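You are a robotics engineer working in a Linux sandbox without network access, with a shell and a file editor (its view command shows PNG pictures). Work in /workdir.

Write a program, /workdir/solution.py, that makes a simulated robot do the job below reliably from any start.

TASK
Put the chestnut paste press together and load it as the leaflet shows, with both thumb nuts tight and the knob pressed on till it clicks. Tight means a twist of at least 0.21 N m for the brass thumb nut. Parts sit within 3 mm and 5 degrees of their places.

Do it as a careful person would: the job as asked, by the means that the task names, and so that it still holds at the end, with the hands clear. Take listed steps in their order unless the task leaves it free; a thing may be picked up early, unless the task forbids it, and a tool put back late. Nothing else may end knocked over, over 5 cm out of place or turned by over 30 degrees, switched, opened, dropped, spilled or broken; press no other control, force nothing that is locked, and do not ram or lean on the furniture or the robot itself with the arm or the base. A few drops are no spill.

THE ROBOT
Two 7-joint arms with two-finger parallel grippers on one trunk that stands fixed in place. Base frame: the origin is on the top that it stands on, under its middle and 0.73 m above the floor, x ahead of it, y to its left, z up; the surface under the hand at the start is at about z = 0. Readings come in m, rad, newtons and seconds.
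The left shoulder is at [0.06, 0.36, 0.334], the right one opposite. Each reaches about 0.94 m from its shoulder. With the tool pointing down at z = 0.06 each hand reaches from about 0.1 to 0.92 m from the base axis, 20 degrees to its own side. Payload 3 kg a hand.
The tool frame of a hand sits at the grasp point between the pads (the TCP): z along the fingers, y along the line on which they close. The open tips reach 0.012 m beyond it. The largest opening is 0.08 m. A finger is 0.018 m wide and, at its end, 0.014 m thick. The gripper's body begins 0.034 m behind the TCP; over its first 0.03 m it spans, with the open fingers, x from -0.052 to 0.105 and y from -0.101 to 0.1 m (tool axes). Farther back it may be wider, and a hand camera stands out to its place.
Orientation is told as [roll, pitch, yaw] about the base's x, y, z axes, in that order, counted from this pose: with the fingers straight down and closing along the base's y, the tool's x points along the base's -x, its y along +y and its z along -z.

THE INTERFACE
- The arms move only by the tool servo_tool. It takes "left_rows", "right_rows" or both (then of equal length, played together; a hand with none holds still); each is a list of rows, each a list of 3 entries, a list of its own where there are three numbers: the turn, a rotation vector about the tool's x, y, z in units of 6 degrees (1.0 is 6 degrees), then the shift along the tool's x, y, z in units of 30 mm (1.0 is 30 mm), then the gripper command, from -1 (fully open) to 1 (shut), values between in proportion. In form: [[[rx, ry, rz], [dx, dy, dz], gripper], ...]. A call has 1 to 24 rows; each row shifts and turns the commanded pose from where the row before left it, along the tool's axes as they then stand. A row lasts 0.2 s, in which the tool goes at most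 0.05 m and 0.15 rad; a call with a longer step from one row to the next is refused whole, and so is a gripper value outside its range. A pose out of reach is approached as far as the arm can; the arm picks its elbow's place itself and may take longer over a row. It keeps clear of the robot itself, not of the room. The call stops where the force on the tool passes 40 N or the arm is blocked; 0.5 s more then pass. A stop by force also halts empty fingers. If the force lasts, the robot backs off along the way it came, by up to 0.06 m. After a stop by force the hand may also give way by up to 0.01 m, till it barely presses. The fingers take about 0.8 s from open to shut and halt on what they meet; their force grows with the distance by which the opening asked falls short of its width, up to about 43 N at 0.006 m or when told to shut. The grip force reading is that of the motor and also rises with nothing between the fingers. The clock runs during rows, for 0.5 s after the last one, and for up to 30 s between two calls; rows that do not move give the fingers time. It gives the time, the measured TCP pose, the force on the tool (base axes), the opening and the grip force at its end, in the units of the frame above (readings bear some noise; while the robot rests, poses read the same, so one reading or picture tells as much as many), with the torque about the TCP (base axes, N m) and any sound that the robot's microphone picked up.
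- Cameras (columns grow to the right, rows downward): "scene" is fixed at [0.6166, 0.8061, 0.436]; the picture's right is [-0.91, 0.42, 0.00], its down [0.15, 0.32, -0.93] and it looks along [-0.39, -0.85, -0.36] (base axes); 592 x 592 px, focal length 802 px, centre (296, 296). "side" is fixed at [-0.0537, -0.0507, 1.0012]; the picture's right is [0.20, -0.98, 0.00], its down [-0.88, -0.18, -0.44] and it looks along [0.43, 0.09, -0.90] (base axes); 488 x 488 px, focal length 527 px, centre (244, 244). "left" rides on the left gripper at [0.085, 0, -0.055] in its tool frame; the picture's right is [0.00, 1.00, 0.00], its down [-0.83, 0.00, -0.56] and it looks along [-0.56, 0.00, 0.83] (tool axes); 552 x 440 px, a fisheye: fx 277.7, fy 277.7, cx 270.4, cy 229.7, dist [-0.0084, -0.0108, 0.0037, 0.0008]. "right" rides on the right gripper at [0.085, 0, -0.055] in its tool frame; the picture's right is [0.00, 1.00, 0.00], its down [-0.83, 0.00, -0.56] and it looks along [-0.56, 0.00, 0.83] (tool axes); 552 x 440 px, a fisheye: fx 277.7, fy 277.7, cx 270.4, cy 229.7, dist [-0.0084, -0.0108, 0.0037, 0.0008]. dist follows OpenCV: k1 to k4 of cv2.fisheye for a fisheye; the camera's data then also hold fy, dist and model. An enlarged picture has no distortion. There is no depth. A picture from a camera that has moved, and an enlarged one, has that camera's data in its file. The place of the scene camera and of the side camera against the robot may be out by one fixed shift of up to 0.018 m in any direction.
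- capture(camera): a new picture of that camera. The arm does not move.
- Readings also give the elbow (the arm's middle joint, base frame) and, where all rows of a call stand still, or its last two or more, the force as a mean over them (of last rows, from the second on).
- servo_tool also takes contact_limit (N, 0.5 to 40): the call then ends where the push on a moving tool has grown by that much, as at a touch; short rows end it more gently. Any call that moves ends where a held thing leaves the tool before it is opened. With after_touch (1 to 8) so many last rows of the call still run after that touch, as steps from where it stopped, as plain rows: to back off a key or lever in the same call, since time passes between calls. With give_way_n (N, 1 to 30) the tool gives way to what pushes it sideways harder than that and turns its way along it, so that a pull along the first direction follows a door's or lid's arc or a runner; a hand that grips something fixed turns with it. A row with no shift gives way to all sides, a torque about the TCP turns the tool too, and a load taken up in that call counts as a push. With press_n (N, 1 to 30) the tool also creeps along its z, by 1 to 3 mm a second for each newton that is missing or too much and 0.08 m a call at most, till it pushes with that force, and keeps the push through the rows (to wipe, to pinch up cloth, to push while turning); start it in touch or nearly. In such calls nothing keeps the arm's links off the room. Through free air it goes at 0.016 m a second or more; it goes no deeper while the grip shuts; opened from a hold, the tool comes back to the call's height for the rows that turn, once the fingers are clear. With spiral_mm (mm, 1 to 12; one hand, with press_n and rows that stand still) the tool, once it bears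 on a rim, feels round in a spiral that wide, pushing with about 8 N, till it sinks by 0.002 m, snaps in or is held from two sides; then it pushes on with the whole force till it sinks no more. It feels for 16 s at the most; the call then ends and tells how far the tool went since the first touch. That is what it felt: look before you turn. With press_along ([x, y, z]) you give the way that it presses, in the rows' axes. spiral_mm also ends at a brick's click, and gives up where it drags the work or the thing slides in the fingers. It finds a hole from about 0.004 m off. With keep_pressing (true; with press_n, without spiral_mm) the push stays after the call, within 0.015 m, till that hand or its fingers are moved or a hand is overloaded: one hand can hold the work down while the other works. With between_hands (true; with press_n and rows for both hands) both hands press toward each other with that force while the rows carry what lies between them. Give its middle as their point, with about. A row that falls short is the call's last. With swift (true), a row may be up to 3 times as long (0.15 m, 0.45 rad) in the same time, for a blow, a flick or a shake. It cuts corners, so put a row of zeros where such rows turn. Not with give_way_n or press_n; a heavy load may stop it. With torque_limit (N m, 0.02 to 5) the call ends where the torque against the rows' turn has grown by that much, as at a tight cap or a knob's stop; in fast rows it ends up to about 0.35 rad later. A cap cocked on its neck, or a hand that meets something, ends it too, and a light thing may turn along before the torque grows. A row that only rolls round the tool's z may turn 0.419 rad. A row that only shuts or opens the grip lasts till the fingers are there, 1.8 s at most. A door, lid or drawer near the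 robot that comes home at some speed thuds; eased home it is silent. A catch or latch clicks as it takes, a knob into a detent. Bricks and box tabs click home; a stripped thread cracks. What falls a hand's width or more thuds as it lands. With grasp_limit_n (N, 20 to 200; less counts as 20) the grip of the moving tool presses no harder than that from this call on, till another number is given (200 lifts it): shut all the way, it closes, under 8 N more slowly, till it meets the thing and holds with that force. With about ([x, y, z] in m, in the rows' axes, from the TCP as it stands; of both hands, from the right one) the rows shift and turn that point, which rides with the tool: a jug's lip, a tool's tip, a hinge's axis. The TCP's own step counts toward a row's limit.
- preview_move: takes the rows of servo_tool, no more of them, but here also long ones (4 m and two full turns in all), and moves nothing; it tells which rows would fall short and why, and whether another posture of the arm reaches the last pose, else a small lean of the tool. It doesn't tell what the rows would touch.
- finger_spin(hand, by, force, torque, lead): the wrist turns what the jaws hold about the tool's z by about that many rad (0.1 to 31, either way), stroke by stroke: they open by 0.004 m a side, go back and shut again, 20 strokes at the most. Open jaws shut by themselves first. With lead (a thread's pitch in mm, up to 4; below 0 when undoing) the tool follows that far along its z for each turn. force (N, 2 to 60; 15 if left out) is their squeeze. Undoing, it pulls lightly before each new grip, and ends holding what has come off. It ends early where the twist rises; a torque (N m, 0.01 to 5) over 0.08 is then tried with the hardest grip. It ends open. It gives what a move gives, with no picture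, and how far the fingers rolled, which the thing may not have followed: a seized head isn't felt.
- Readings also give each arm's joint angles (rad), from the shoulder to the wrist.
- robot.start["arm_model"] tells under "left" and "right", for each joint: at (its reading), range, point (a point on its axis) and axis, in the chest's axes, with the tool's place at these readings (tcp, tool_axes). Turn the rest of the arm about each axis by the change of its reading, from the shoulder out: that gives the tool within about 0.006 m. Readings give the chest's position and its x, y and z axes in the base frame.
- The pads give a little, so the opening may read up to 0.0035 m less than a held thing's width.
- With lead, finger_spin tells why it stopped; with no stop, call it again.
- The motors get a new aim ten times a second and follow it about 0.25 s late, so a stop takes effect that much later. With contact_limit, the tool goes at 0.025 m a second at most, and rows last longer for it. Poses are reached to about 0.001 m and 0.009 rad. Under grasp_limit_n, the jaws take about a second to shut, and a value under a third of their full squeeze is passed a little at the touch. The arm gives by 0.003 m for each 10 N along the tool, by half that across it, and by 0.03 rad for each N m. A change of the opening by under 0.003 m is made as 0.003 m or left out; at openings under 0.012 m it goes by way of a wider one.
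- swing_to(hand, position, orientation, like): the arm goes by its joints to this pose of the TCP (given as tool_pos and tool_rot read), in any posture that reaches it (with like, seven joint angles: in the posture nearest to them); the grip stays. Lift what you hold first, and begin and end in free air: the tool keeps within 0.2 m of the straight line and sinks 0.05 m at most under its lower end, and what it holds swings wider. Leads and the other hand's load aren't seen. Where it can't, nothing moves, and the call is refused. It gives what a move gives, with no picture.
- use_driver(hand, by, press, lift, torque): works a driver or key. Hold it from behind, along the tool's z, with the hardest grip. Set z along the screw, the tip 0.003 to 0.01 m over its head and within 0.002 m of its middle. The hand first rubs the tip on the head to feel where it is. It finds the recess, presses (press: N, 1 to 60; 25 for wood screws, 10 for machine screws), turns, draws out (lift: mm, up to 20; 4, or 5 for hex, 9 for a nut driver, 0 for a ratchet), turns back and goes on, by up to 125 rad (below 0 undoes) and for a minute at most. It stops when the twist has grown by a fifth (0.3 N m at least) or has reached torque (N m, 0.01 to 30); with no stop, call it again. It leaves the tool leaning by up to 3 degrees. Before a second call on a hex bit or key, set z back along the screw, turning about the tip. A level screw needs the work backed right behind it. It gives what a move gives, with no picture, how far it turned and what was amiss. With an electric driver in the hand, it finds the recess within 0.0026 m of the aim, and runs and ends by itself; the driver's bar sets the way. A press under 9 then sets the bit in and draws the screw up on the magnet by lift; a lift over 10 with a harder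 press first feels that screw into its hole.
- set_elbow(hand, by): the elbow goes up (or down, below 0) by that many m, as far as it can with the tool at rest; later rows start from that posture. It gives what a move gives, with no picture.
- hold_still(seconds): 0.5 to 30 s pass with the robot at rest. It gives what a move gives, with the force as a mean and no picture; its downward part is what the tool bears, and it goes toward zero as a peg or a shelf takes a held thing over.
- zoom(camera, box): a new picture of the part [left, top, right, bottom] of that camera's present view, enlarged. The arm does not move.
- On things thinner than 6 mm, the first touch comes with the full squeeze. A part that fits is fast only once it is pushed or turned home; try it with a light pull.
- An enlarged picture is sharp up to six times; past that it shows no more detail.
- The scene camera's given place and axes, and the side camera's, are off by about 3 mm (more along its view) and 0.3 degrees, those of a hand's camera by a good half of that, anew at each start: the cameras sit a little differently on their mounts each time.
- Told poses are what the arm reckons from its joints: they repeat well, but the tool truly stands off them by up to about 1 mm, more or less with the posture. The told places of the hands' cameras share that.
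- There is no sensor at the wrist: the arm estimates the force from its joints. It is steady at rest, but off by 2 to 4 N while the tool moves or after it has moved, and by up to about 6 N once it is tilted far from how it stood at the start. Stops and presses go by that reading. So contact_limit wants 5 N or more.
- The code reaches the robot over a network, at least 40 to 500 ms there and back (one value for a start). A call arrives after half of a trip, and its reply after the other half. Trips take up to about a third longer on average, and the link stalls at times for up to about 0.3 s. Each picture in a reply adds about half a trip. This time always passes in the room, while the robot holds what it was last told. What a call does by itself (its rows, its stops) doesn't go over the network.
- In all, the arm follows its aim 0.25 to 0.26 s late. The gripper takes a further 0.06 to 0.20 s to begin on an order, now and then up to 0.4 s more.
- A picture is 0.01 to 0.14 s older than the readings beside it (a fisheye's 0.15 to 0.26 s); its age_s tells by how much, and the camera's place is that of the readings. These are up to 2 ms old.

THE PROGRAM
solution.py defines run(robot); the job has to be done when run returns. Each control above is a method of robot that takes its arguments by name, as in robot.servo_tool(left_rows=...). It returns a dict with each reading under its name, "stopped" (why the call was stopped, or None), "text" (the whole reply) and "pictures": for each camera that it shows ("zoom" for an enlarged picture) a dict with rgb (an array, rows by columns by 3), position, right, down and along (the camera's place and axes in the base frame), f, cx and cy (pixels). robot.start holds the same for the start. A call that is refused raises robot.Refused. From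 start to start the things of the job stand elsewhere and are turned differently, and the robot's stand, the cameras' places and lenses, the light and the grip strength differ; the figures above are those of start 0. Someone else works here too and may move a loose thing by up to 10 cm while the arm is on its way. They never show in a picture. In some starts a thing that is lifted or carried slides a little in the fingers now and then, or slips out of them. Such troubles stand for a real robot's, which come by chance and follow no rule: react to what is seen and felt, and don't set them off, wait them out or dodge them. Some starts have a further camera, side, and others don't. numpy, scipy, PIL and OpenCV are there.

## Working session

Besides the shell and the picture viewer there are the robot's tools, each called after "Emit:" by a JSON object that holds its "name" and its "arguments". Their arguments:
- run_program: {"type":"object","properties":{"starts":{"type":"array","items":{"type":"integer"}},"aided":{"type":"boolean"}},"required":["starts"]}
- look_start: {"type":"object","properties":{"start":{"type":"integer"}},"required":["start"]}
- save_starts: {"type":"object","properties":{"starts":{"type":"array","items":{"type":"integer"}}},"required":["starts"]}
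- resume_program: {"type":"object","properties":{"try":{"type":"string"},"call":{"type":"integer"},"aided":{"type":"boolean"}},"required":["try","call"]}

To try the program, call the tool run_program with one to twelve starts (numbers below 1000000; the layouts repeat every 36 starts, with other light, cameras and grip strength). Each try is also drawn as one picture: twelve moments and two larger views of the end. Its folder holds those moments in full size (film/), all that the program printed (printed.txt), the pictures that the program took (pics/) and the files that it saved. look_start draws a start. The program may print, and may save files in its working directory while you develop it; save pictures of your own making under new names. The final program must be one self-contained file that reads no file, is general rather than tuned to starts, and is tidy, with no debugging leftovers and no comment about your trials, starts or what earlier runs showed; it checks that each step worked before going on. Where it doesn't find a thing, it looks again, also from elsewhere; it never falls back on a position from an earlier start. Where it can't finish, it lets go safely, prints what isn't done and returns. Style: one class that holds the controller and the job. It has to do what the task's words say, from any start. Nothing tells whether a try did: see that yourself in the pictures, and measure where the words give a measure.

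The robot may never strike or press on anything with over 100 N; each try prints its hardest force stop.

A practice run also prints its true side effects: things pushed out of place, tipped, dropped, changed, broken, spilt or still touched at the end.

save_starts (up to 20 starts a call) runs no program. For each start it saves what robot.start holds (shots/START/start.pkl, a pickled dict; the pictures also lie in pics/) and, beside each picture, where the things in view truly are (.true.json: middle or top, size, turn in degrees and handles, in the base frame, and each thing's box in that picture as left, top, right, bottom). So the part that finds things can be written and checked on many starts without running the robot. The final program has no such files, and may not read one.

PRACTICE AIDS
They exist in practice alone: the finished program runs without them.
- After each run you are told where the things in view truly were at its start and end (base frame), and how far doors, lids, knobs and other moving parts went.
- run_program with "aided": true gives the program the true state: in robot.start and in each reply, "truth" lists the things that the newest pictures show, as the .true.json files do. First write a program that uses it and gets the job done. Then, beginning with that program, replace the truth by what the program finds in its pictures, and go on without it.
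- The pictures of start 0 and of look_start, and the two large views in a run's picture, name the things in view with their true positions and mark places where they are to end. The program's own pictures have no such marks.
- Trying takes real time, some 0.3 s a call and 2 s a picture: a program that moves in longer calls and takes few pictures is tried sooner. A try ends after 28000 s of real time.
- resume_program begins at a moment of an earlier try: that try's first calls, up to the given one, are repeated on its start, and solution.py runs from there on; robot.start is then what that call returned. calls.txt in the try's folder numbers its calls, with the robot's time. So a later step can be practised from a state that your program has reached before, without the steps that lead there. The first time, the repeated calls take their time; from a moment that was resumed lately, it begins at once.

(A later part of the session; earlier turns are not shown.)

```bash
cd /workdir && wc -l src/*.py && cat dev/build.sh
```

```text
    97 src/a_geom.py
   126 src/b_kin.py
   186 src/c_parts.py
   106 src/d_room.py
   252 src/e_vision.py
   232 src/f_find.py
   208 src/g_plan.py
   905 src/h_job.py
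  2112 total
#!/bin/bash
cd /workdir
if [ "$1" = final ]; then cat src/*.py > solution.py; else cat src/*.py dev/trace.py > solution.py; fi
if [ -n "$2" ]; then python3 -c "
import base64,sys
s=open('solution.py').read();open('solution.py','w').write(s.replace('RESUME=None','RESUME=%r'%base64.b64encode(open('$2','rb').read())))"; fi
python3 -c "compile(open('solution.py').read(),'s','exec')"
```

```bash
cd /workdir && sed -n 1,420p src/h_job.py
```

```text
# ----------------------------------------------------------------------------------------------
# The job
# ----------------------------------------------------------------------------------------------

# Where each hand camera looks at the table from (x, y, yaw), first and when that isn't enough.
STATIONS = [{"left": [(360, 520, 0), (450, 180, 0), (220, 140, 0)],
             "right": [(360, -480, 0), (450, -180, 0), (220, -140, 0)]},
            {"left": [(260, 680, -40), (470, 380, -60), (380, 60, -30)],
             "right": [(260, -640, 40), (470, -380, 60), (380, -60, 30)]}]
SEARCH_ORDER = ["shelf", "bar", "ring", "die", "paste", "bush", "nut", "knob", "piston", "sleeve", "cup", "barrel"]
GRIP_LIMITS = {"cup": 20, "ring": 20, "barrel": 20, "nut": 36}
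SEAT_SUPPORTS = {"ring": 0.55, "barrel": 0.27, "piston": 0.42}
DRAG_OPENING = 48
OVER_PISTON = 182
THREAD_LEAD = 1.25 / (2 * np.pi)
THREAD = 6 * 2 * np.pi
TIGHT, JAMMED = 0.24, 0.8
NUDGES = [[(0, 0, 0)], [(0, 0, 0), *circle(1.3, count=4)], [(0, 0, 0), *circle(2.2, count=6)]]
ATTEMPTS = 12
STILL = np.zeros((2, 3))


class Job:
    """Drives the robot through the leaflet. A move that goes wrong raises RuntimeError."""

    def __init__(self, robot):
        self.robot = robot
        self.readings = robot.start
        self.asked = {hand: self.opening(hand) for hand in SIDES}
        self.fisheyes = {hand: lens_of(robot.start["pictures"][hand]) for hand in SIDES}
        self.told_mounts = {hand: inverse(self.pose(hand)) @ told_eye(robot.start["pictures"][hand])
                            for hand in SIDES}
        self.mounts = {}
        self.room = Record(heights=np.float32(2000) * (CELLS[..., 0] > UNSEEN_FROM), brink=UNSEEN_FROM,
                           holders=np.zeros(MAP_SIZE, bool))
        self.loose = []
        self.press = []
        self.to_do = list(LEAFLET)
        self.hand = "left"
        self.load = None
        self.clicked = False
        self.lost = True
        self.own_ground = np.ones(MAP_SIZE, bool)
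        self.backdrop = []
        self.fallen = set()
        self.doubts = []
        self.way = None
        self.shunned = []
        self.unseen = None
        self.troubles = 0
        self.fresh = False

    # Readings and plain moves of the working hand

    def pose(self, hand=None):
        hand = hand or self.hand
        axes = Rotation.from_euler("xyz", self.readings[hand + "_tool_rot"]).as_matrix() @ FINGERS_DOWN
        return frame(1000 * np.array(self.readings[hand + "_tool_pos"]), axes)

    def opening(self, hand=None):
        return 1000 * self.readings[(hand or self.hand) + "_opening"]

    def bearing(self):
        """The upward force on the tool."""
        return self.readings[self.hand + "_contact_force"][2]

    def joints(self, hand=None):
        return np.array(self.readings[(hand or self.hand) + "_joint angles"])

    def command(self, name, **arguments):
        """Tells whether the call ended early: as the grip slackened, or at a touch or a twist that
        it was asked to feel for."""
        self.readings = getattr(self.robot, name)(**arguments)
        self.clicked |= "snap" in str(self.readings.get("heard"))
        stopped = self.readings["stopped"]
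        if self.load and self.opening() < self.load.opening - 3:
            self.check_load()
            self.load.opening = self.opening()
            raise RuntimeError("it has shifted in the fingers")
        if stopped and "asked" not in stopped and not self.slackened():
            raise RuntimeError(stopped)
        return bool(stopped)

    def slackened(self):
        return "left the tool" in str(self.readings["stopped"])

    def grip_force(self):
        forces = []
        for _ in range(3):
            self.readings = self.robot.hold_still(seconds=0.5)
            forces.append(self.readings[self.hand + "_gripper_force"])
        return np.mean(forces)

    def check_load(self):
        """Makes sure that the load is still felt in the fingers, or else seen there."""
        if self.load and (self.grip_force() < 0.3 or self.opening() < 1.5):
            if self.opening() < 1.5 or self.sight_load().support < 0.35:
                self.fallen.add(self.load.part.kind)
                self.load = self.way = None
                raise RuntimeError("it has slipped out of the fingers")

    def written(self, rows):
        """Rows, each a turn and a shift in the tool's axes, as the robot takes them."""
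        grip = float(np.clip(1 - self.asked[self.hand] / 40, -1, 1))
        return {self.hand + "_rows": [[(np.array(turn) / (6 * DEG)).tolist(), (np.array(shift) / 30).tolist(), grip]
                                      for turn, shift in rows]}

    def play(self, rows, **options):
        return any(self.command("servo_tool", **self.written(rows[first:first + 24]), **options)
                   for first in range(0, len(rows), 24))

    def rows_to(self, goal, pace):
        start = self.pose()
        turn, way = turn_between(start, goal), goal[:3, 3] - start[:3, 3]
        count = int(max(norm(way) / pace, norm(turn) / 0.12)) + 1
        return [(turn / count, way @ start[:3, :3] @ turned(turn * row / count) / count) for row in range(count)]

    def glide(self, goal, pace, settle=False, **options):
        """Moves the tool straight to a pose, by pace a row."""
        touched = self.play(self.rows_to(goal, pace) + [STILL] * 2 * settle, **options)
        if self.slackened():
            self.check_load()
            return self.glide(goal, pace, settle, **options)
        if not touched and norm(self.pose()[:3, 3] - goal[:3, 3]) > 6 + pace / 2:
            raise RuntimeError("the arm fell short of its aim")
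        return touched

    def lift(self, height, pace, **options):
        return self.glide(raised(self.pose(), height), pace, **options)

    def grip(self, opening, **options):
        self.asked[self.hand] = min(opening, 80)
        self.play([STILL], **options)

    def skin(self):
        """Points on the hand and its load, in the tool's frame."""
        load = [bounds(Record(kind=self.load.part.kind, pose=inverse(self.load.grasp)), 0)] if self.load else []
        return np.vstack([hand_skin(self.opening())[::2], *load])

    def maps(self, hand, angle=None, without=None):
        """What one hand has to keep clear of, with the other arm waiting at an angle."""
        heights = self.room.heights.copy()
        stamp_idle_arm(heights, OTHER[hand], angle or self.joints(OTHER[hand])[0])
        for part in self.loose + self.press:
            if part is not without:
                stamp_part(heights, part.kind, part.pose)
        return maps_of(heights, self.room.brink)

    def swing(self, goal):
        """Swings to a posture; tells whether there was a clear way."""
        chain = route(self.maps(self.hand), self.hand, self.joints(), goal, self.skin())
        for joints in chain:
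            self.swing_straight(self.joints(), joints)
        return bool(chain)

    def swing_straight(self, start, goal):
        """Swings from one posture to another. Close to itself the robot only lets the tool glide."""
        pose = forward(self.hand, goal)
        if stray(self.hand, start, goal) < 140:
            try:
                angles = Rotation.from_matrix(pose[:3, :3] @ FINGERS_DOWN).as_euler("xyz")
                while self.command("swing_to", hand=self.hand, position=(pose[:3, 3] / 1000).tolist(),
                                   orientation=angles.tolist(), like=goal.tolist()):
                    self.check_load()
                return
            except self.robot.Refused:
                if abs(goal - start).max() < 0.3:
                    self.glide(pose, 25)
                    return
        self.swing_straight(start, (start + goal) / 2)
        self.swing_straight((start + goal) / 2, goal)

    def rise(self):
        """Takes the hand and its load up, slowly at first, until they clear everything."""
        points = apply(self.pose(), self.skin())
        height, rows = TALLEST - FINGER_TIP - points[:, 2].min(), []
        for way, pace in (((0, 0, min(height, 32)), 8), (way_out(self.room.brink, points), 8),
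                          ((0, 0, max(height - 32, 0)), 30)):
            count = int(np.ceil(norm(way) / pace))
            rows += [((0, 0, 0), way @ self.pose()[:3, :3] / max(count, 1))] * count
        if height > 2 and self.play(rows):
            self.check_load()
            self.rise()

    def use(self, hand, angle=PARKED[0]):
        """Makes one hand the working one; the other arm goes to wait at an angle."""
        other, waiting = OTHER[hand], np.r_[angle, PARKED[1:]]
        if abs((self.joints(other) - waiting) / (1, 3, 3, 3, 3, 3, 3)).max() > 0.15:
            self.hand = hand
            if norm((self.pose()[:3, 3] - shoulder(other))[:2]) < 300:
                self.swing(np.r_[READY, self.joints()[6]])
            self.hand = other
            if not self.swing(waiting):
                raise RuntimeError("the other arm can't get out of the way")
        self.hand = hand

    # Looking

    def view(self, picture):
        view = view_of(picture, told_eye(picture) @ inverse(self.told_mounts[self.hand]), self.mounts[self.hand])
        mask_hand(view, self.opening())
        return view

    def zoom(self, middle, half):
        """An enlarged picture of a part of the hand camera's view."""
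        middle = np.clip(middle, half, self.fisheyes[self.hand].size - half)
        box = np.r_[middle - half, middle + half].astype(float)
        return self.robot.zoom(camera=self.hand, box=box.tolist())["pictures"]["zoom"]

    def look_at(self, points):
        eye = self.pose() @ self.mounts[self.hand]
        pixels = through(self.fisheyes[self.hand], apply(inverse(eye), points))
        low, high = pixels.min(0), pixels.max(0)
        return self.view(self.zoom((low + high) / 2, np.clip(max(high - low) / 2, 48, 170)))

    def set_camera_right(self):
        told = self.told_mounts[self.hand]
        picture = self.zoom(self.fisheyes[self.hand].centre + (0, 105), np.array([160, 65]))
        self.mounts[self.hand] = shifted(told, -mount_error(view_of(picture, told_eye(picture) @ inverse(told), told)))

    def survey(self):
        """Maps the table and finds the base and the parts that are still to be fitted. The pictures,
        without these parts, are kept as the backdrop against which one that falls is looked for."""
        wide, close = [], []
        for stations in STATIONS:
            for hand in sorted(SIDES, key=lambda hand: hand != self.hand):
                self.use(hand)
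                self.grip(80)
                for x, y, yaw in stations[hand]:
                    axes = tool_axes(yaw * DEG, 22 * DEG)
                    tool = frame((x, y, 450) - axes @ self.told_mounts[hand][:3, 3], axes)
                    if not self.swing(easiest_posture(hand, tool)[0]):
                        raise RuntimeError("there is no clear way for the arm")
                    self.play([STILL])
                    if hand not in self.mounts:
                        self.set_camera_right()
                    wide.append(self.view(self.robot.capture(camera=hand)["pictures"][hand]))
                    close.append(self.view(self.zoom(self.fisheyes[hand].centre - (0, 60), 150)))
            self.room = room_of(wide, self.room.holders)
            for view in close:
                mask_leaflets(view, self.room)
            sure = self.find_press(close) and self.find_parts(close)
            if sure and self.troubles < 3:
                break
        if not self.press:
            raise RuntimeError("the base is not to be seen")
        for part in self.press[:1] + self.loose:
            take_out(self.room, part)
        if sure and self.own_ground.all():
            self.own_ground = grown(self.room.bare, 4) | np.any([footprint(part, 80) for part in self.loose], 0)
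        if self.fallen.isdisjoint(step.kind for step in self.to_do):
            self.backdrop = close
            for view, part in product(close, self.loose):
                mask_out(view, bounds(part, 12))
        self.lost = False

    def choose(self, views, kind, allowed):
        """The likeliest part of a kind on the allowed cells; None if nothing is like it."""
        looks, found = LOOKS[kind], []
        usual, toppled = [(z, 0) for z in looks.rests], [(0, lean) for lean in looks.leans]
        doubts = [doubt.view for doubt in self.doubts if doubt.kind == kind]
        table = allowed & ~footprint(self.press[0], 5)
        searches = [(table, usual), (table, toppled)]
        if kind in self.fallen:
            perches = allowed & grown(self.room.holders | footprint(self.press[0], 0), SHAPES[kind].radius)
            searches = [(table, usual + toppled), (perches, product(PERCHES, [0, *looks.leans]))]
            views = views + doubts[-1:]
        for cells, rests in searches:
            for part in find(views, kind, cells, rests, self.backdrop if kind in self.fallen else ()):
                if any(sighted(view, part, (), 0.5) is None for view in doubts):
                    part.likeness *= 0.6
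                found.append(part)
            best = max(found, key=lambda part: part.likeness, default=None)
            if best and best.likeness > 0.75 * looks.usual:
                break
        return best if best and best.likeness > 0.45 * looks.usual else None

    def find_press(self, views):
        """Finds the base, with whatever is fitted to it; tells whether its place is known."""
        covered, best = cv2.blur(self.room.bare.astype(np.float32), (41, 41)) < 0.8, 0.3
        for base in self.press[:1] + find(views, "base", self.room.within & covered, [(0, 0)]):
            press = moved_press(self.press or [base], base.pose)
            fit(views, [group(press, (3, 3, 2, 0, 0, 3))], reaches=(2, 1.5, 1, 1))
            score = likeness(views, press[0], press)
            if score > best:
                self.press, best = moved_press(press, levelled(press[0].pose)), score
        return bool(self.press)

    def find_parts(self, views):
        """Tells whether all parts were found beyond doubt."""
        self.loose = []
        for kind in sorted((step.kind for step in self.to_do), key=SEARCH_ORDER.index):
            allowed = self.room.within & self.own_ground
            for other in self.loose:
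                allowed &= ~footprint(other, 0.7 * (SHAPES[kind].slab or (0, SHAPES[kind].radius))[1])
            part = self.choose(views, kind, allowed)
            if part:
                part.pose = settled(part)
                self.loose.append(part)
        return sum(part.likeness > 0.65 * LOOKS[part.kind].usual for part in self.loose) == len(self.to_do)

    def sight_part(self, part):
        """Measures where a loose part stands, from close by."""
        others = [other for other in [*self.loose, *self.press, POLE_FOOT] if other is not part]
        view = self.look_at(bounds(part, 10))
        pose = sighted(view, part, others, 0.5 * 0.85 ** len(self.doubts))
        if pose is None:
            self.doubts.append(Record(kind=part.kind, view=view))
            raise RuntimeError(f"the {part.kind} is not where it was")
        part.pose = pose

    def sight_load(self, view=None, others=()):
        """Measures how the load sits in the fingers, if it is to be made out there."""
        load, view = self.load, view or self.look_at(bounds(self.held(), 12))
        squeeze = view.tool @ np.diag([1, load.opening / load.step.width if load.part.kind == "paste" else 1, 1, 1])
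        kept = Record(kind=load.part.kind, pose=squeeze @ inverse(load.grasp))
        shift = best_shift(view, [kept], lattice((12, 0, 12), 0.6) @ view.tool[:3, :3].T, others)
        slid = Record(kind=kept.kind, pose=shifted(kept.pose, shift))
        for body in (kept, slid):
            fit([view], [group([body], (1.5, 0.7, 1.5, 0.7, 2, 0.7 if SHAPES[body.kind].slab else 0))], others)
            body.support = support(view, [body], others)
        seen = slid if slid.support > 1.1 * kept.support else kept
        seen.sure = seen.support > max(0.2, 0.4 * 0.9 ** self.troubles * (seen.kind == "ring"))
        if seen.sure:
            held = inverse(squeeze) @ seen.pose
            load.grasp = inverse(frame(held[:3, 3], Rotation.from_matrix(held[:3, :3]).as_matrix()))
        return seen

    def sight_press(self, points, reach):
        """Measures where the press and the load are, in one picture of some points."""
        view = self.look_at(np.vstack([points, bounds(self.held(), 5)]))
        held = self.sight_load(view, self.press)
        if not held.sure:
            self.check_load()
            raise RuntimeError("it does not sit right in the fingers")
        seen = press_in(view, self.press, reach, [held])
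        if support(view, seen, [held]) < 0.2:
            raise RuntimeError("the press is not where it was")
        self.press = seen

    def sight_seat(self, step):
        """The part that sits in a step's seat or is caught just above it; None if none is seen."""
        part = seated(step, self.press[0].pose)
        view = self.look_at(bounds(part, 20))
        *self.press, home = press_in(view, self.press + [part], 3)
        shift = best_shift(view, [home], lattice((3, 3, 12), 0.7) + (0, 0, 13), self.press)
        caught = Record(kind=step.kind, pose=shifted(home.pose, shift))
        fit([view], [group([caught], (1, 1, 1.5, 2, 2, 0.5 if SHAPES[step.kind].slab else 0))], self.press)
        for part in (home, caught):
            part.support = support(view, [part], self.press)
        least = SEAT_SUPPORTS.get(step.kind, 0.33)
        if caught.support > max(1.2 * home.support + 0.03, least + 0.08):
            return caught
        return home if home.support > least else None

    # Planning

    def seat_of(self, step, gate=-1):
        """Where a step's part sits when it is in line with one of its gates."""
        kind, height = step.gates[gate]
        guide = next((part for part in self.press if part.kind == kind), self.press[0]).pose
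        x, y, _ = apply(guide, (step.at, 0, height - guide[2, 3]))
        return upright((x, y, step.seat), yaw_of(self.press[0].pose))

    def blame(self, way):
        """What a descent costs more because ones like it have led to trouble."""
        return sum(weight * (1 if norm(turn_between(bad.tool, way.tool)) < 0.5 else 0.2) for bad, weight in self.shunned
                   if bad.hand == way.hand and norm(bad.tool[:3, 3] - way.tool[:3, 3]) < 30)

    def best_descent(self, maps, hand, step, stances, grasp, gap, screw=False):
        """The cheapest descent that brings a grasp, with a gap to open by, to one of a part's stances."""
        skin, found = hand_skin(step.width + gap), []
        for stance in stances if fits_hand(step.kind, grasp) else []:
            way = descent_to(maps, hand, stance @ grasp, skin, TALLEST + step.tip)
            if way:
                way.stances, way.stance, way.grasp = stances, stance, grasp
                way.cost += self.blame(way)
                found.append(way)
        if screw:
            found = sorted(found, key=lambda way: way.cost)[:8]
            for way in found:
                way.cost += 8 / (np.ptp(free_roll(maps, hand, way.low, skin)) + 0.01) - 1.6
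        return min(found, key=lambda way: way.cost, default=None)

    def free_places(self, part, reserved=False):
        taken = ~self.room.bare | reserved
        for other in self.loose + self.press:
            if other is not part:
                taken |= footprint(other, 4)
        return free_places(part.kind, taken, (self.room.heights > 50) | footprint(self.press[0], 0))

    def plan(self, step, part, reserved=False):
        """How to take a part and where to bring it: to the press, or else to a place on the table
        from which it can get there. Given reserved cells, it is only to be taken off them."""
        if lean_of(part.pose) > FALLEN:
            return self.plan_turn(step, part, reserved)
        maps = lru_cache(None)(lambda hand, angle: self.maps(hand, angle, part))
        stops = [part.pose, raised(self.seat_of(step), step.short)]

        @lru_cache(None)
        def descent(stop, hand, angle, spot, tilt):
            return self.best_descent(maps(hand, angle), hand, step, alike(step.kind, stops[stop]),
                                     grasp_of(step, spot, tilt), 8 if stop == 1 else 12,
                                     stop == 1 and step.kind == "nut")

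        def leg(start, end):
            best = Record(cost=np.inf)
            tilts = TILTS[:1] if end == 1 and step.kind == "nut" else TILTS
            for tilt, hand, spot in product(tilts, SIDES, step.spots):
                angle = waiting_angle(OTHER[hand], [stops[stop] for stop in (start, end) if stop < 2])
                cost = tilt_cost(tilt, end == 1) + 0.6 * (hand != self.hand)
                ways = {}
                for stop in sorted((start, end)):
                    ways[stop] = cost < best.cost - 0.6 and descent(stop, hand, angle, spot, tilt)
                    cost += ways[stop].cost if ways[stop] else np.inf
                if cost < best.cost:
                    best = Record(cost=cost, part=part, step=step, angle=angle, pick=ways[start], put=ways[end],
                                  final=end == 1)
```

```bash
cd /workdir && sed -n 420,905p src/h_job.py
```

```text
                                  final=end == 1)
            return best

        aside = np.any(reserved)
        best = Record(cost=np.inf) if aside else leg(0, 1)
        if best.cost > 12:
            for place in self.free_places(part, reserved)[slice(90) if SHAPES[part.kind].slab else slice(0, 48, 4)]:
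                stops.append(place)
                first = leg(0, len(stops) - 1)
                if first.cost + RELAY_COST < best.cost:
                    first.cost += RELAY_COST + (0 if aside else leg(len(stops) - 1, 1).cost)
                    best = min(best, first, key=lambda plan: plan.cost)
        return best

    def plan_turn(self, step, part, reserved):
        """How to take a fallen part and put it down turned towards upright, or else at a better place."""
        angles = {hand: waiting_angle(OTHER[hand], [part.pose]) for hand in SIDES}
        maps = {hand: self.maps(hand, angles[hand], part) for hand in SIDES}
        places = [place @ upright((0, 0, 0), yaw * DEG) for place in self.free_places(part, reserved)[:48:8]
                  for yaw in range(0, 360, 30)]
        best = Record(cost=np.inf)
        turns = turns_of(step, lean_of(part.pose)) + carries_of(step, lean_of(part.pose))
        for turn, hand in product(sorted(turns, key=lambda turn: turn.cost), SIDES):
            if turn.cost + 2 > best.cost:
                break
            hold = turn.hold
            if hand not in hold.picks:
                hold.picks[hand] = self.best_descent(maps[hand], hand, hold.step, alike(step.kind, part.pose),
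                                                     hold.grasp, 12)
            pick = hold.picks[hand]
            if pick and turn.cost + pick.cost < best.cost:
                put = self.best_descent(maps[hand], hand, hold.step, [place @ turn.rest for place in places],
                                        hold.grasp, 8)
                if put and turn.cost + pick.cost + put.cost < best.cost:
                    best = Record(cost=turn.cost + pick.cost + put.cost, part=part, step=hold.step, angle=angles[hand],
                                  pick=pick, put=put, final=False)
        return best

    def imagined(self, base, gone):
        """The job as it would stand with the base in another pose and some loose parts gone."""
        job = copy(self)
        job.press = moved_press(self.press, base)
        job.loose = [part for part in self.loose if all(part is not other for other in gone)]
        return job

    def clearings(self, part):
        """Ways to make room around a part by putting its neighbours aside."""
        near = sorted(self.loose, key=lambda other: norm(other.pose[:2, 3] - part.pose[:2, 3]))[1:4]
        return [Record(poses=[self.press[0].pose], gone=gone, reserved=footprint(part, 130), cost=2 * len(gone))
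                for gone in [[other] for other in near] + [near] * (len(near) > 1)]

    def tracks(self):
        """Ways to make room by dragging the press, once the parts on its track are put aside."""
        base, options = self.press[0].pose, []
        fixed = ~self.room.bare & ~np.any([footprint(other, 20) for other in self.loose + self.press], 0)
        fixed |= (self.room.heights > 8) | (robot_heights() > 0) & ~footprint(self.press[0], 14)
        for at, way in product((-POST, POST), np.vstack([circle(length, count=16) for length in (60, 100, 140, 190)])):
            poses, track = dragged(base, at, way), np.zeros(MAP_SIZE, np.float32)
            for pose in poses:
                stamp(track, bounds(Record(kind="base", pose=pose), 6), 1)
            if crampedness(poses[-1]) < 0.8 and not (fixed & (track > 0)).any():
                gone = [other for other in self.loose if track[cell_of(bounds(other, 8))].any()]
                options.append(Record(poses=poses, gone=gone, reserved=grown(track > 0, 50), at=at, way=way,
                                      cost=3 + norm(way) / 50 + 2 * len(gone) + 6 * crampedness(poses[-1])))
        return options

    def plan_drag(self, option):
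        """How to grip a post low down, so that the hand has room all along its track."""
        post, found = upright(apply(option.poses[0], (option.at, 0, DRAG_GRIP.seat))), []
        for hand in SIDES:
            angle = waiting_angle(OTHER[hand], [post, shifted(post, option.way)])
            maps = {share: self.imagined(option.poses[round(share * (len(option.poses) - 1))], option.gone)
                    .maps(hand, angle) for share in (0, 0.33, 0.67, 1)}
            for stance, tilt in product(alike("sleeve", post), (-60, 72, 84)):
                tool, ways = stance @ grasp_of(DRAG_GRIP, (0, 0), tilt * DEG) @ frame((0, 0, 7)), []
                for share in maps:
                    ways.append(all(ways) and descent_to(maps[share], hand, shifted(tool, share * option.way),
                                                         hand_skin(DRAG_OPENING), TALLEST))
                if all(ways):
                    pull = max(0.2 - unit(option.way) @ tool[:3, 2], 0)
                    found.append(Record(cost=max(way.cost for way in ways) + 15 * pull + self.blame(ways[0]), part=None,
                                        angle=angle, pick=ways[0], way=option.way, end=option.poses[-1]))
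        return min(found, key=lambda plan: plan.cost, default=Record(cost=np.inf))

    def plan_room(self, step, part, options):
        """The next thing to do in the best of some ways to make room for a part; None if none helps."""
        steps, best, least = {step.kind: step for step in LEAFLET}, None, np.inf
        for option in sorted(options, key=lambda option: option.cost):
            if option.cost + 2 > least:
                break
            plans = [self.plan_drag(option)] if len(option.poses) > 1 else []
            later = self.imagined(option.poses[-1], option.gone).plan(step, part)
            cost = option.cost + sum(plan.cost for plan in [later, *plans]) / 5
            if cost < least:
                asides = [self.plan(steps[other.kind], other, option.reserved) for other in option.gone]
                first = min(asides or plans, key=lambda plan: plan.cost)
                if first.cost < np.inf:
                    best, least = first, cost
        return best

    # Handling

    def before_sill(self, tool):
        return shifted(tool, way_out(self.room.brink, apply(tool, self.skin())))

    def go_down(self, tool):
        """Goes to a pose below, slowly over the last part of the way."""
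        free = self.before_sill(tool)
        if self.pose()[2, 3] > tool[2, 3] + 30:
            self.glide(raised(free, 24), 30)
        if free[0, 3] < tool[0, 3] - 5:
            self.glide(free, 8)
        self.glide(tool, 8, settle=True)

    def hover(self, way):
        """Swings to the top of a descent; tells whether the robot agrees that it can go down there."""
        self.way = way
        if self.swing(way.high):
            self.play([STILL])
            rows = self.rows_to(self.before_sill(way.tool), 25)
            if "short" not in self.robot.preview_move(**self.written(rows))["text"]:
                return True
        self.shunned.append((way, 25))
        return False

    def bring(self, put):
        """Carries the load to the top of a descent, or of one like it if that one won't do."""
        load, stances = self.load, put.stances
        for _ in range(4):
            if put and self.hover(put):
                return put
            put = self.best_descent(self.maps(self.hand), self.hand, load.step, stances, load.grasp, 8,
                                    load.step.kind == "nut")
        raise RuntimeError("the hand can't bring it down")

    def overlap(self, part, tool):
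        """How far a part reaches up past the finger tips, with the tool in a pose."""
        return corners_of(part.kind, part.pose)[:, 2].max() - tool[2, 3] + FINGER_TIP

    def take(self, step, part, pick):
        part.pose = pick.stance
        self.sight_part(part)
        tool = grasp_on(part, pick.grasp)
        self.go_down(raised(tool, self.overlap(part, tool) + 25))
        if len(self.doubts) < 2:
            self.sight_part(part)
        tool = grasp_on(part, pick.grasp)
        self.glide(raised(tool, self.overlap(part, tool) + 5), 5)
        if self.glide(tool, 3, contact_limit=8) and self.pose()[2, 3] > tool[2, 3] + 2.5:
            raise RuntimeError("the hand met something on its way down")
        if part.kind == "cup" and lean_of(part.pose) > UPSIDE_DOWN:
            self.lift(-8, 1, contact_limit=6)  # Only its rim, down on the table, gives a hold.
        if part.kind == "paste":
            self.pinch(step.width)
        else:
            self.grip(0, grasp_limit_n=GRIP_LIMITS.get(part.kind, 200))
        if not -step.slack < self.opening() - step.width < 2:
            raise RuntimeError("the fingers did not close on it")
        off = inverse(part.pose @ pick.grasp) @ self.pose()
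        grasp = pick.grasp @ frame(off[:3, 3] * (1, 0, 1), spin(1, turn_between(np.eye(4), off)[1]))
        self.loose = [other for other in self.loose if other is not part]
        self.load = Record(part=part, step=step, grasp=grasp, opening=self.opening(), pick=pick)
        self.doubts, self.unseen = [], None

    def pinch(self, width):
        """Holds something soft. Jaws that come from far or ask for much squeeze it too hard."""
        for opening in width - np.arange(1.6, 6):
            self.grip(width + 8, grasp_limit_n=200)
            self.grip(opening + 3.2)
            self.grip(opening)
            self.grip(self.opening() if self.opening() > opening - 3 else opening)
            if self.grip_force() > 0.6:
                return
        raise RuntimeError("the fingers did not close on it")

    def drag(self, plan):
        """Draws the press over the table by one of its posts."""
        tool, self.lost = plan.pick.tool, True
        depth = POST_TOP + 30 - tool[2, 3]
        self.go_down(raised(tool, depth))
        if self.glide(tool, 5, contact_limit=10):
            raise RuntimeError("the hand met something on its way down")
        self.grip(0, grasp_limit_n=200)
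        if self.opening() < 3:
            raise RuntimeError("the fingers did not close on the post")
        self.play(self.rows_to(shifted(self.pose(), plan.way), 4) + [STILL])
        self.press = moved_press(self.press, plan.end)
        self.grip(DRAG_OPENING)
        self.lift(depth, 5)

    def held(self):
        return Record(kind=self.load.part.kind, pose=self.pose() @ inverse(self.load.grasp))

    def underside(self):
        return self.held().pose[2, 3]

    def lower_to(self, height, pace, force):
        """Lowers the load until its underside is at a height; tells whether it got there."""
        self.lift(height - self.underside(), pace, contact_limit=force)
        return self.underside() < height + 2

    def let_go(self):
        """Opens the fingers and lifts them off the part, which is returned."""
        part, step = self.load.part, self.load.step
        part.pose, self.load = self.held().pose, None
        self.grip(step.width + 8)
        self.lift(self.overlap(part, self.pose()) + 8, 5)
        return part

    def set_down(self, put):
        """Puts the load on the table."""
        put = self.bring(put)
        self.go_down(raised(put.stance, 40) @ self.load.grasp)
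        self.sight_load()
        if not self.glide(raised(put.stance, 6) @ self.load.grasp, 5, contact_limit=10):
            self.lift(-7, 1, contact_limit=6)
        self.loose.append(self.let_go())
        self.rise()

    def held_seat(self, step, gate):
        """A step's seat, turned as the load is."""
        seat, held = self.seat_of(step, gate), self.held().pose
        if SHAPES[step.kind].slab:
            return nearest_alike(step.kind, seat, held)
        return upright(seat[:3, 3], yaw_of(held))

    def look_over_seat(self, step):
        """Holds the load where one picture shows both it and what it has to go on or into."""
        form, seat, top = SHAPES[step.kind], self.held_seat(step, 0), step.gates[0][1]
        mouth = Record(kind=step.kind, pose=raised(seat, top - step.seat))
        if form.slab:
            maps, side = self.maps(self.hand), np.copysign(1, self.load.grasp[1, 3])
            asides = [mouth.pose @ frame((0, side * way, 20)) @ self.load.grasp for way in (-60, -40, 70, 0)]
            tool = next((tool for tool in asides if descent_to(maps, self.hand, tool, self.skin(), 0)), asides[-1])
            points = apply(self.press[0].pose, list(product((-POST, POST), [0], (0, POST_TOP))))
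        else:
            tool = raised(mouth.pose, 18 + 1.3 * form.radius) @ self.load.grasp
            points = apply(mouth.pose, np.vstack([circle(form.radius + 12), circle(form.radius + 12, -20)]))
        self.go_down(tool)
        self.sight_press(points, 8 if form.slab else 3)

    def pass_gate(self, step, gate, nudges):
        """Leads the load down past one of its gates, trying each nudge in turn."""
        height = step.gates[gate][1]
        seat = self.held_seat(step, gate)
        for nudge in nudges:
            for gap in (12, 6, 3, 1.5):
                if self.underside() > height + gap + 1 or gap < 2:
                    tool = shifted(seat, np.add(nudge, (0, 0, height + gap - step.seat))) @ self.load.grasp
                    self.glide(tool, max(gap / 2, 2), contact_limit=8)
            free = self.bearing()
            if self.lower_to(max(height - 7, step.seat + max(step.short, 1)), 1.5, 8) and self.bearing() < free + 4:
                return True
            self.lift(height + 5 - self.underside(), 2)
        return False

    def insert(self, step, put):
        """Leads the load into its seat. From high above, a slab hides the press."""
        self.bring(put)
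        if SHAPES[step.kind].slab:
            self.sight_load()
        else:
            self.sight_press(bounds(self.press[0], 0), 8)
        for nudges in NUDGES:
            if clearance(self.maps(self.hand), apply(raised(self.held_seat(step, -1), step.short) @ self.load.grasp,
                                                     hand_skin(step.width + 8)[:len(HAND_SKIN)])) < 0:
                raise RuntimeError(f"the hand has no room with the {step.kind} held like this")
            self.look_over_seat(step)
            if all(self.pass_gate(step, gate, nudges) for gate in range(len(step.gates))) and self.slide_home(step):
                return
            self.lift(step.gates[0][1] + 20 - self.underside(), 5)
        raise RuntimeError(f"the {step.kind} does not go in")

    def slide_home(self, step):
        """Lowers the load the rest of the way, in line with the base as far as its guide has play."""
        off = (seated(step, self.press[0].pose).pose - self.seat_of(step))[:3, 3] * (1, 1, 0)
        if norm(off) > 0.5:
            self.glide(shifted(self.pose(), unit(off) * min(norm(off), 1.5)), 1, contact_limit=8)
        end = step.seat + step.short
        for force in (10, 13, 16):
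            if self.underside() < end + 6 or self.lower_to(end + 4, 5, force):
                return self.lower_to(end - 0.5, 1, 6) or self.underside() < end + 3
        return False

    def roll(self, angle, sink=0.0, pace=0.38, **options):
        """Turns the tool about its own axis, clockwise from above; returns whether a twist
        stopped it and how far it got."""
        count, start = int(abs(angle) / pace) + 1, self.pose()
        twisted = self.play([((0, 0, angle / count), (0, 0, sink / count))] * count, **options)
        return twisted, (turn_between(start, self.pose())[2] - angle / 2 + np.pi) % (2 * np.pi) + angle / 2 - np.pi

    def stroke(self, step, height, angle, pace, torque):
        """Grips the nut anew at a height and turns it on; returns what roll does."""
        self.grip(step.width + 10)
        first, last = free_roll(self.maps(self.hand), self.hand, self.joints(), hand_skin(step.width + 10))
        angle = min(angle, last - first)
        self.roll(min(last - angle, 0))
        x, y, _ = self.seat_of(step)[:3, 3]
        axes = tool_axes(yaw_of(self.pose() @ frame(rotation=FINGERS_DOWN)))
        self.glide(frame((x, y, max(height, OVER_PISTON)), axes), 2)
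        self.grip(0)
        if self.opening() > step.width - 5:
            sink = min(angle * THREAD_LEAD, self.pose()[2, 3] - OVER_PISTON)
            result = self.roll(angle, sink, pace, torque_limit=torque)
            if self.opening() > step.width - 5:
                return result
        raise RuntimeError("the fingers have lost the nut")

    def screw_down(self, step, thread):
        """Turns the held nut down its post: fast over most of the thread that it surely has before it,
        then slowly until three strokes running end at a twist. After each twist comes a short stroke
        in which the pads slip, which they do past tight and well before the thread would suffer."""
        top, turn, firm = self.underside() + step.tip + FINGER_TIP + 2, 0, 0
        load, self.load, self.unseen = self.load, None, seated(step, self.press[0].pose)
        for _ in range(120):
            height, free = top - turn * THREAD_LEAD, thread - 3 - turn
            twisted, angle = self.stroke(step, height, *((min(free, 4.2), 0.38, JAMMED) if free > 1 else (2, 0.1, TIGHT)))
            turn += angle + (self.stroke(step, height, 0.7, 0.2, JAMMED)[1] if twisted else 0)
            firm = firm + 1 if twisted and angle < 0.6 and turn > thread else 0
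            if firm == 3:
                self.load = load
                return
            if turn > 1.5 * THREAD:
                break
        raise RuntimeError("the nut does not come tight")

    def press_home(self, step):
        """Pushes the knob with the shut fingers, ever deeper until it clicks. The arm's give limits
        the force, and each push is brief so as to spare the paste."""
        top = self.seat_of(step)[:3, 3] + (0, 0, SHAPES["knob"].height + step.short)
        axes = self.pose()[:3, :3]
        tool = frame(top - FINGER_TIP * axes[:, 2], axes)
        self.glide(raised(tool, 15), 5)
        self.grip(0)
        for depth in (18, 22, 26, 29, 32, 35):
            if not self.clicked:
                self.glide(raised(tool, 3), 3, settle=True)
                self.play([((0, 0, 0), way * depth * axes[2]) for way in (-1, 1)])
        self.glide(raised(tool, 20), 5)
        self.grip(60)
        self.lift(45, 15, settle=True)
        if not self.clicked:
            raise RuntimeError("the knob does not click")

    def inspect(self, step):
        """The part in a step's seat, as the hand sees it from above; a knob is pressed home first."""
        part = self.sight_seat(step)
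        if part and step.kind == "knob" and not self.clicked and part.pose[2, 3] < step.seat + 6:
            self.press_home(step)
            part = self.sight_seat(step)
        self.rise()
        return part

    def accept(self, step, part):
        """Adds a part to the press if it is in its place, else to the loose ones; tells which."""
        off = (part.pose - seated(step, self.press[0].pose).pose)[:3, 3]
        if norm(off[:2]) > 4 or off[2] > (3.5 if step.short else 4.5) or lean_of(part.pose) > 6 * DEG:
            self.loose.append(part)
            return False
        self.press = moved_press(self.press + [part], levelled(self.press[0].pose))
        self.doubts, self.unseen = [], None
        return True

    def search_seat(self, step):
        """Looks for a missing part in its seat."""
        seat = self.seat_of(step)
        ways = [self.best_descent(self.maps(hand), hand, step, alike(step.kind, raised(seat, 60)),
                                  grasp_of(step, step.spots[0], 0), 30) for hand in SIDES]
        way = min((way for way in ways if way), key=lambda way: way.cost, default=None)
        if way:
            self.use(way.hand)
            self.grip(step.width + 30)
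            if self.hover(way):
                self.go_down(way.tool)
                return self.inspect(step)
        return None

    def carry_out(self, step):
        """Takes a step's part one leg further; tells whether it is in its place then."""
        parts = [part for part in self.loose if part.kind == step.kind]
        missing = len(parts) < sum(other.kind == step.kind for other in self.to_do)
        if missing or self.unseen:
            part = self.search_seat(step) or (self.unseen if missing or self.doubts else None)
            if part and step.kind == "nut":
                self.loose.append(part)
            elif part and self.accept(step, part):
                return True
            parts = [part] if part else parts
        plan = min((self.plan(step, part) for part in parts), key=lambda plan: plan.cost, default=None)
        if not plan:
            raise RuntimeError("it is not to be seen")
        stuck = plan.cost == np.inf
        if stuck and not self.fresh:
            self.lost = True
            return False
        if stuck or crampedness(self.press[0].pose) > 1:
            plan = self.plan_room(step, parts[0], self.tracks() + self.clearings(parts[0]) * int(stuck)) or plan
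        if plan.cost == np.inf:
            self.troubles += 2
            raise RuntimeError("no hand can bring it to its place")
        self.use(plan.pick.hand, plan.angle)
        self.grip(plan.step.width + 12 if plan.part else DRAG_OPENING)
        if not self.hover(plan.pick):
            return False
        if not plan.part:
            self.drag(plan)
            return False
        self.take(plan.step, plan.part, plan.pick)
        if plan.final:
            return self.fit_in(step, plan.put)
        self.rise()
        if lean_of(plan.part.pose) > FALLEN:
            self.lost = True
            self.fallen.add(step.kind)
        self.set_down(plan.put)
        return False

    def fit_in(self, step, put):
        """Fits the load into the press; tells whether it is in its place then."""
        self.clicked = False
        on_post = step.kind == "nut" and norm(self.load.part.pose[:3, 3] - self.seat_of(step)[:3, 3]) < 12
        if not on_post:
            self.rise()
            self.insert(step, put)
        if step.kind == "nut":
            self.screw_down(step, 0 if on_post else THREAD)
        self.let_go()
        self.lift(45, 15, settle=True)
        part, assumed = self.inspect(step), seated(step, self.press[0].pose)
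        if part or self.clicked:
            return self.accept(step, assumed if self.clicked else part)
        self.unseen, self.way = None if step.kind == "knob" else assumed, None
        raise RuntimeError("it is not to be seen in its place")

    def free_hand(self):
        """After a trouble: lifts the hand clear and puts what it still holds on the table."""
        if not self.load:
            self.grip(self.opening() + 8)
        self.rise()
        if self.load:
            load, maps = self.load, self.maps(self.hand)
            stances = [stance for place in self.free_places(load.part)[:40] for stance in alike(load.part.kind, place)]
            self.set_down(self.best_descent(maps, self.hand, load.step, stances, load.grasp, 12) or load.pick)

    def get_ready(self):
        """Lifts both hands from where they start and parks the one that looks second."""
        for self.hand in SIDES:
            tool = self.pose()
            self.glide(frame((min(tool[0, 3], 480), tool[1, 3], 400), tool[:3, :3]), 30)
        self.use("left")

    def attempt(self, action, subject):
        """Does something and returns what it gives; after a trouble, tells of it and returns None."""
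        try:
            return action()
        except Exception as trouble:
            print(f"{subject}: {trouble}")
            self.lost = True
            self.shunned += [(self.way, 6)] if self.way else []
            return None
        finally:
            self.way = None

    def advance(self):
        self.fresh = self.lost
        if self.lost:
            self.free_hand()
            self.survey()
        return self.carry_out(self.to_do[0])

    def run(self):
        self.attempt(self.get_ready, "start")
        while self.to_do and self.troubles < ATTEMPTS:
            if self.attempt(self.advance, self.to_do[0].kind):
                self.to_do.pop(0)
                self.troubles = 0
            else:
                self.troubles += 1 if self.lost else 0.5
        if self.to_do:
            self.attempt(self.free_hand, "end")
            print("Not done: " + ", ".join(step.kind for step in self.to_do))
        self.attempt(lambda: self.use(OTHER[self.hand]), "end")


def run(robot):
    Job(robot).run()
```

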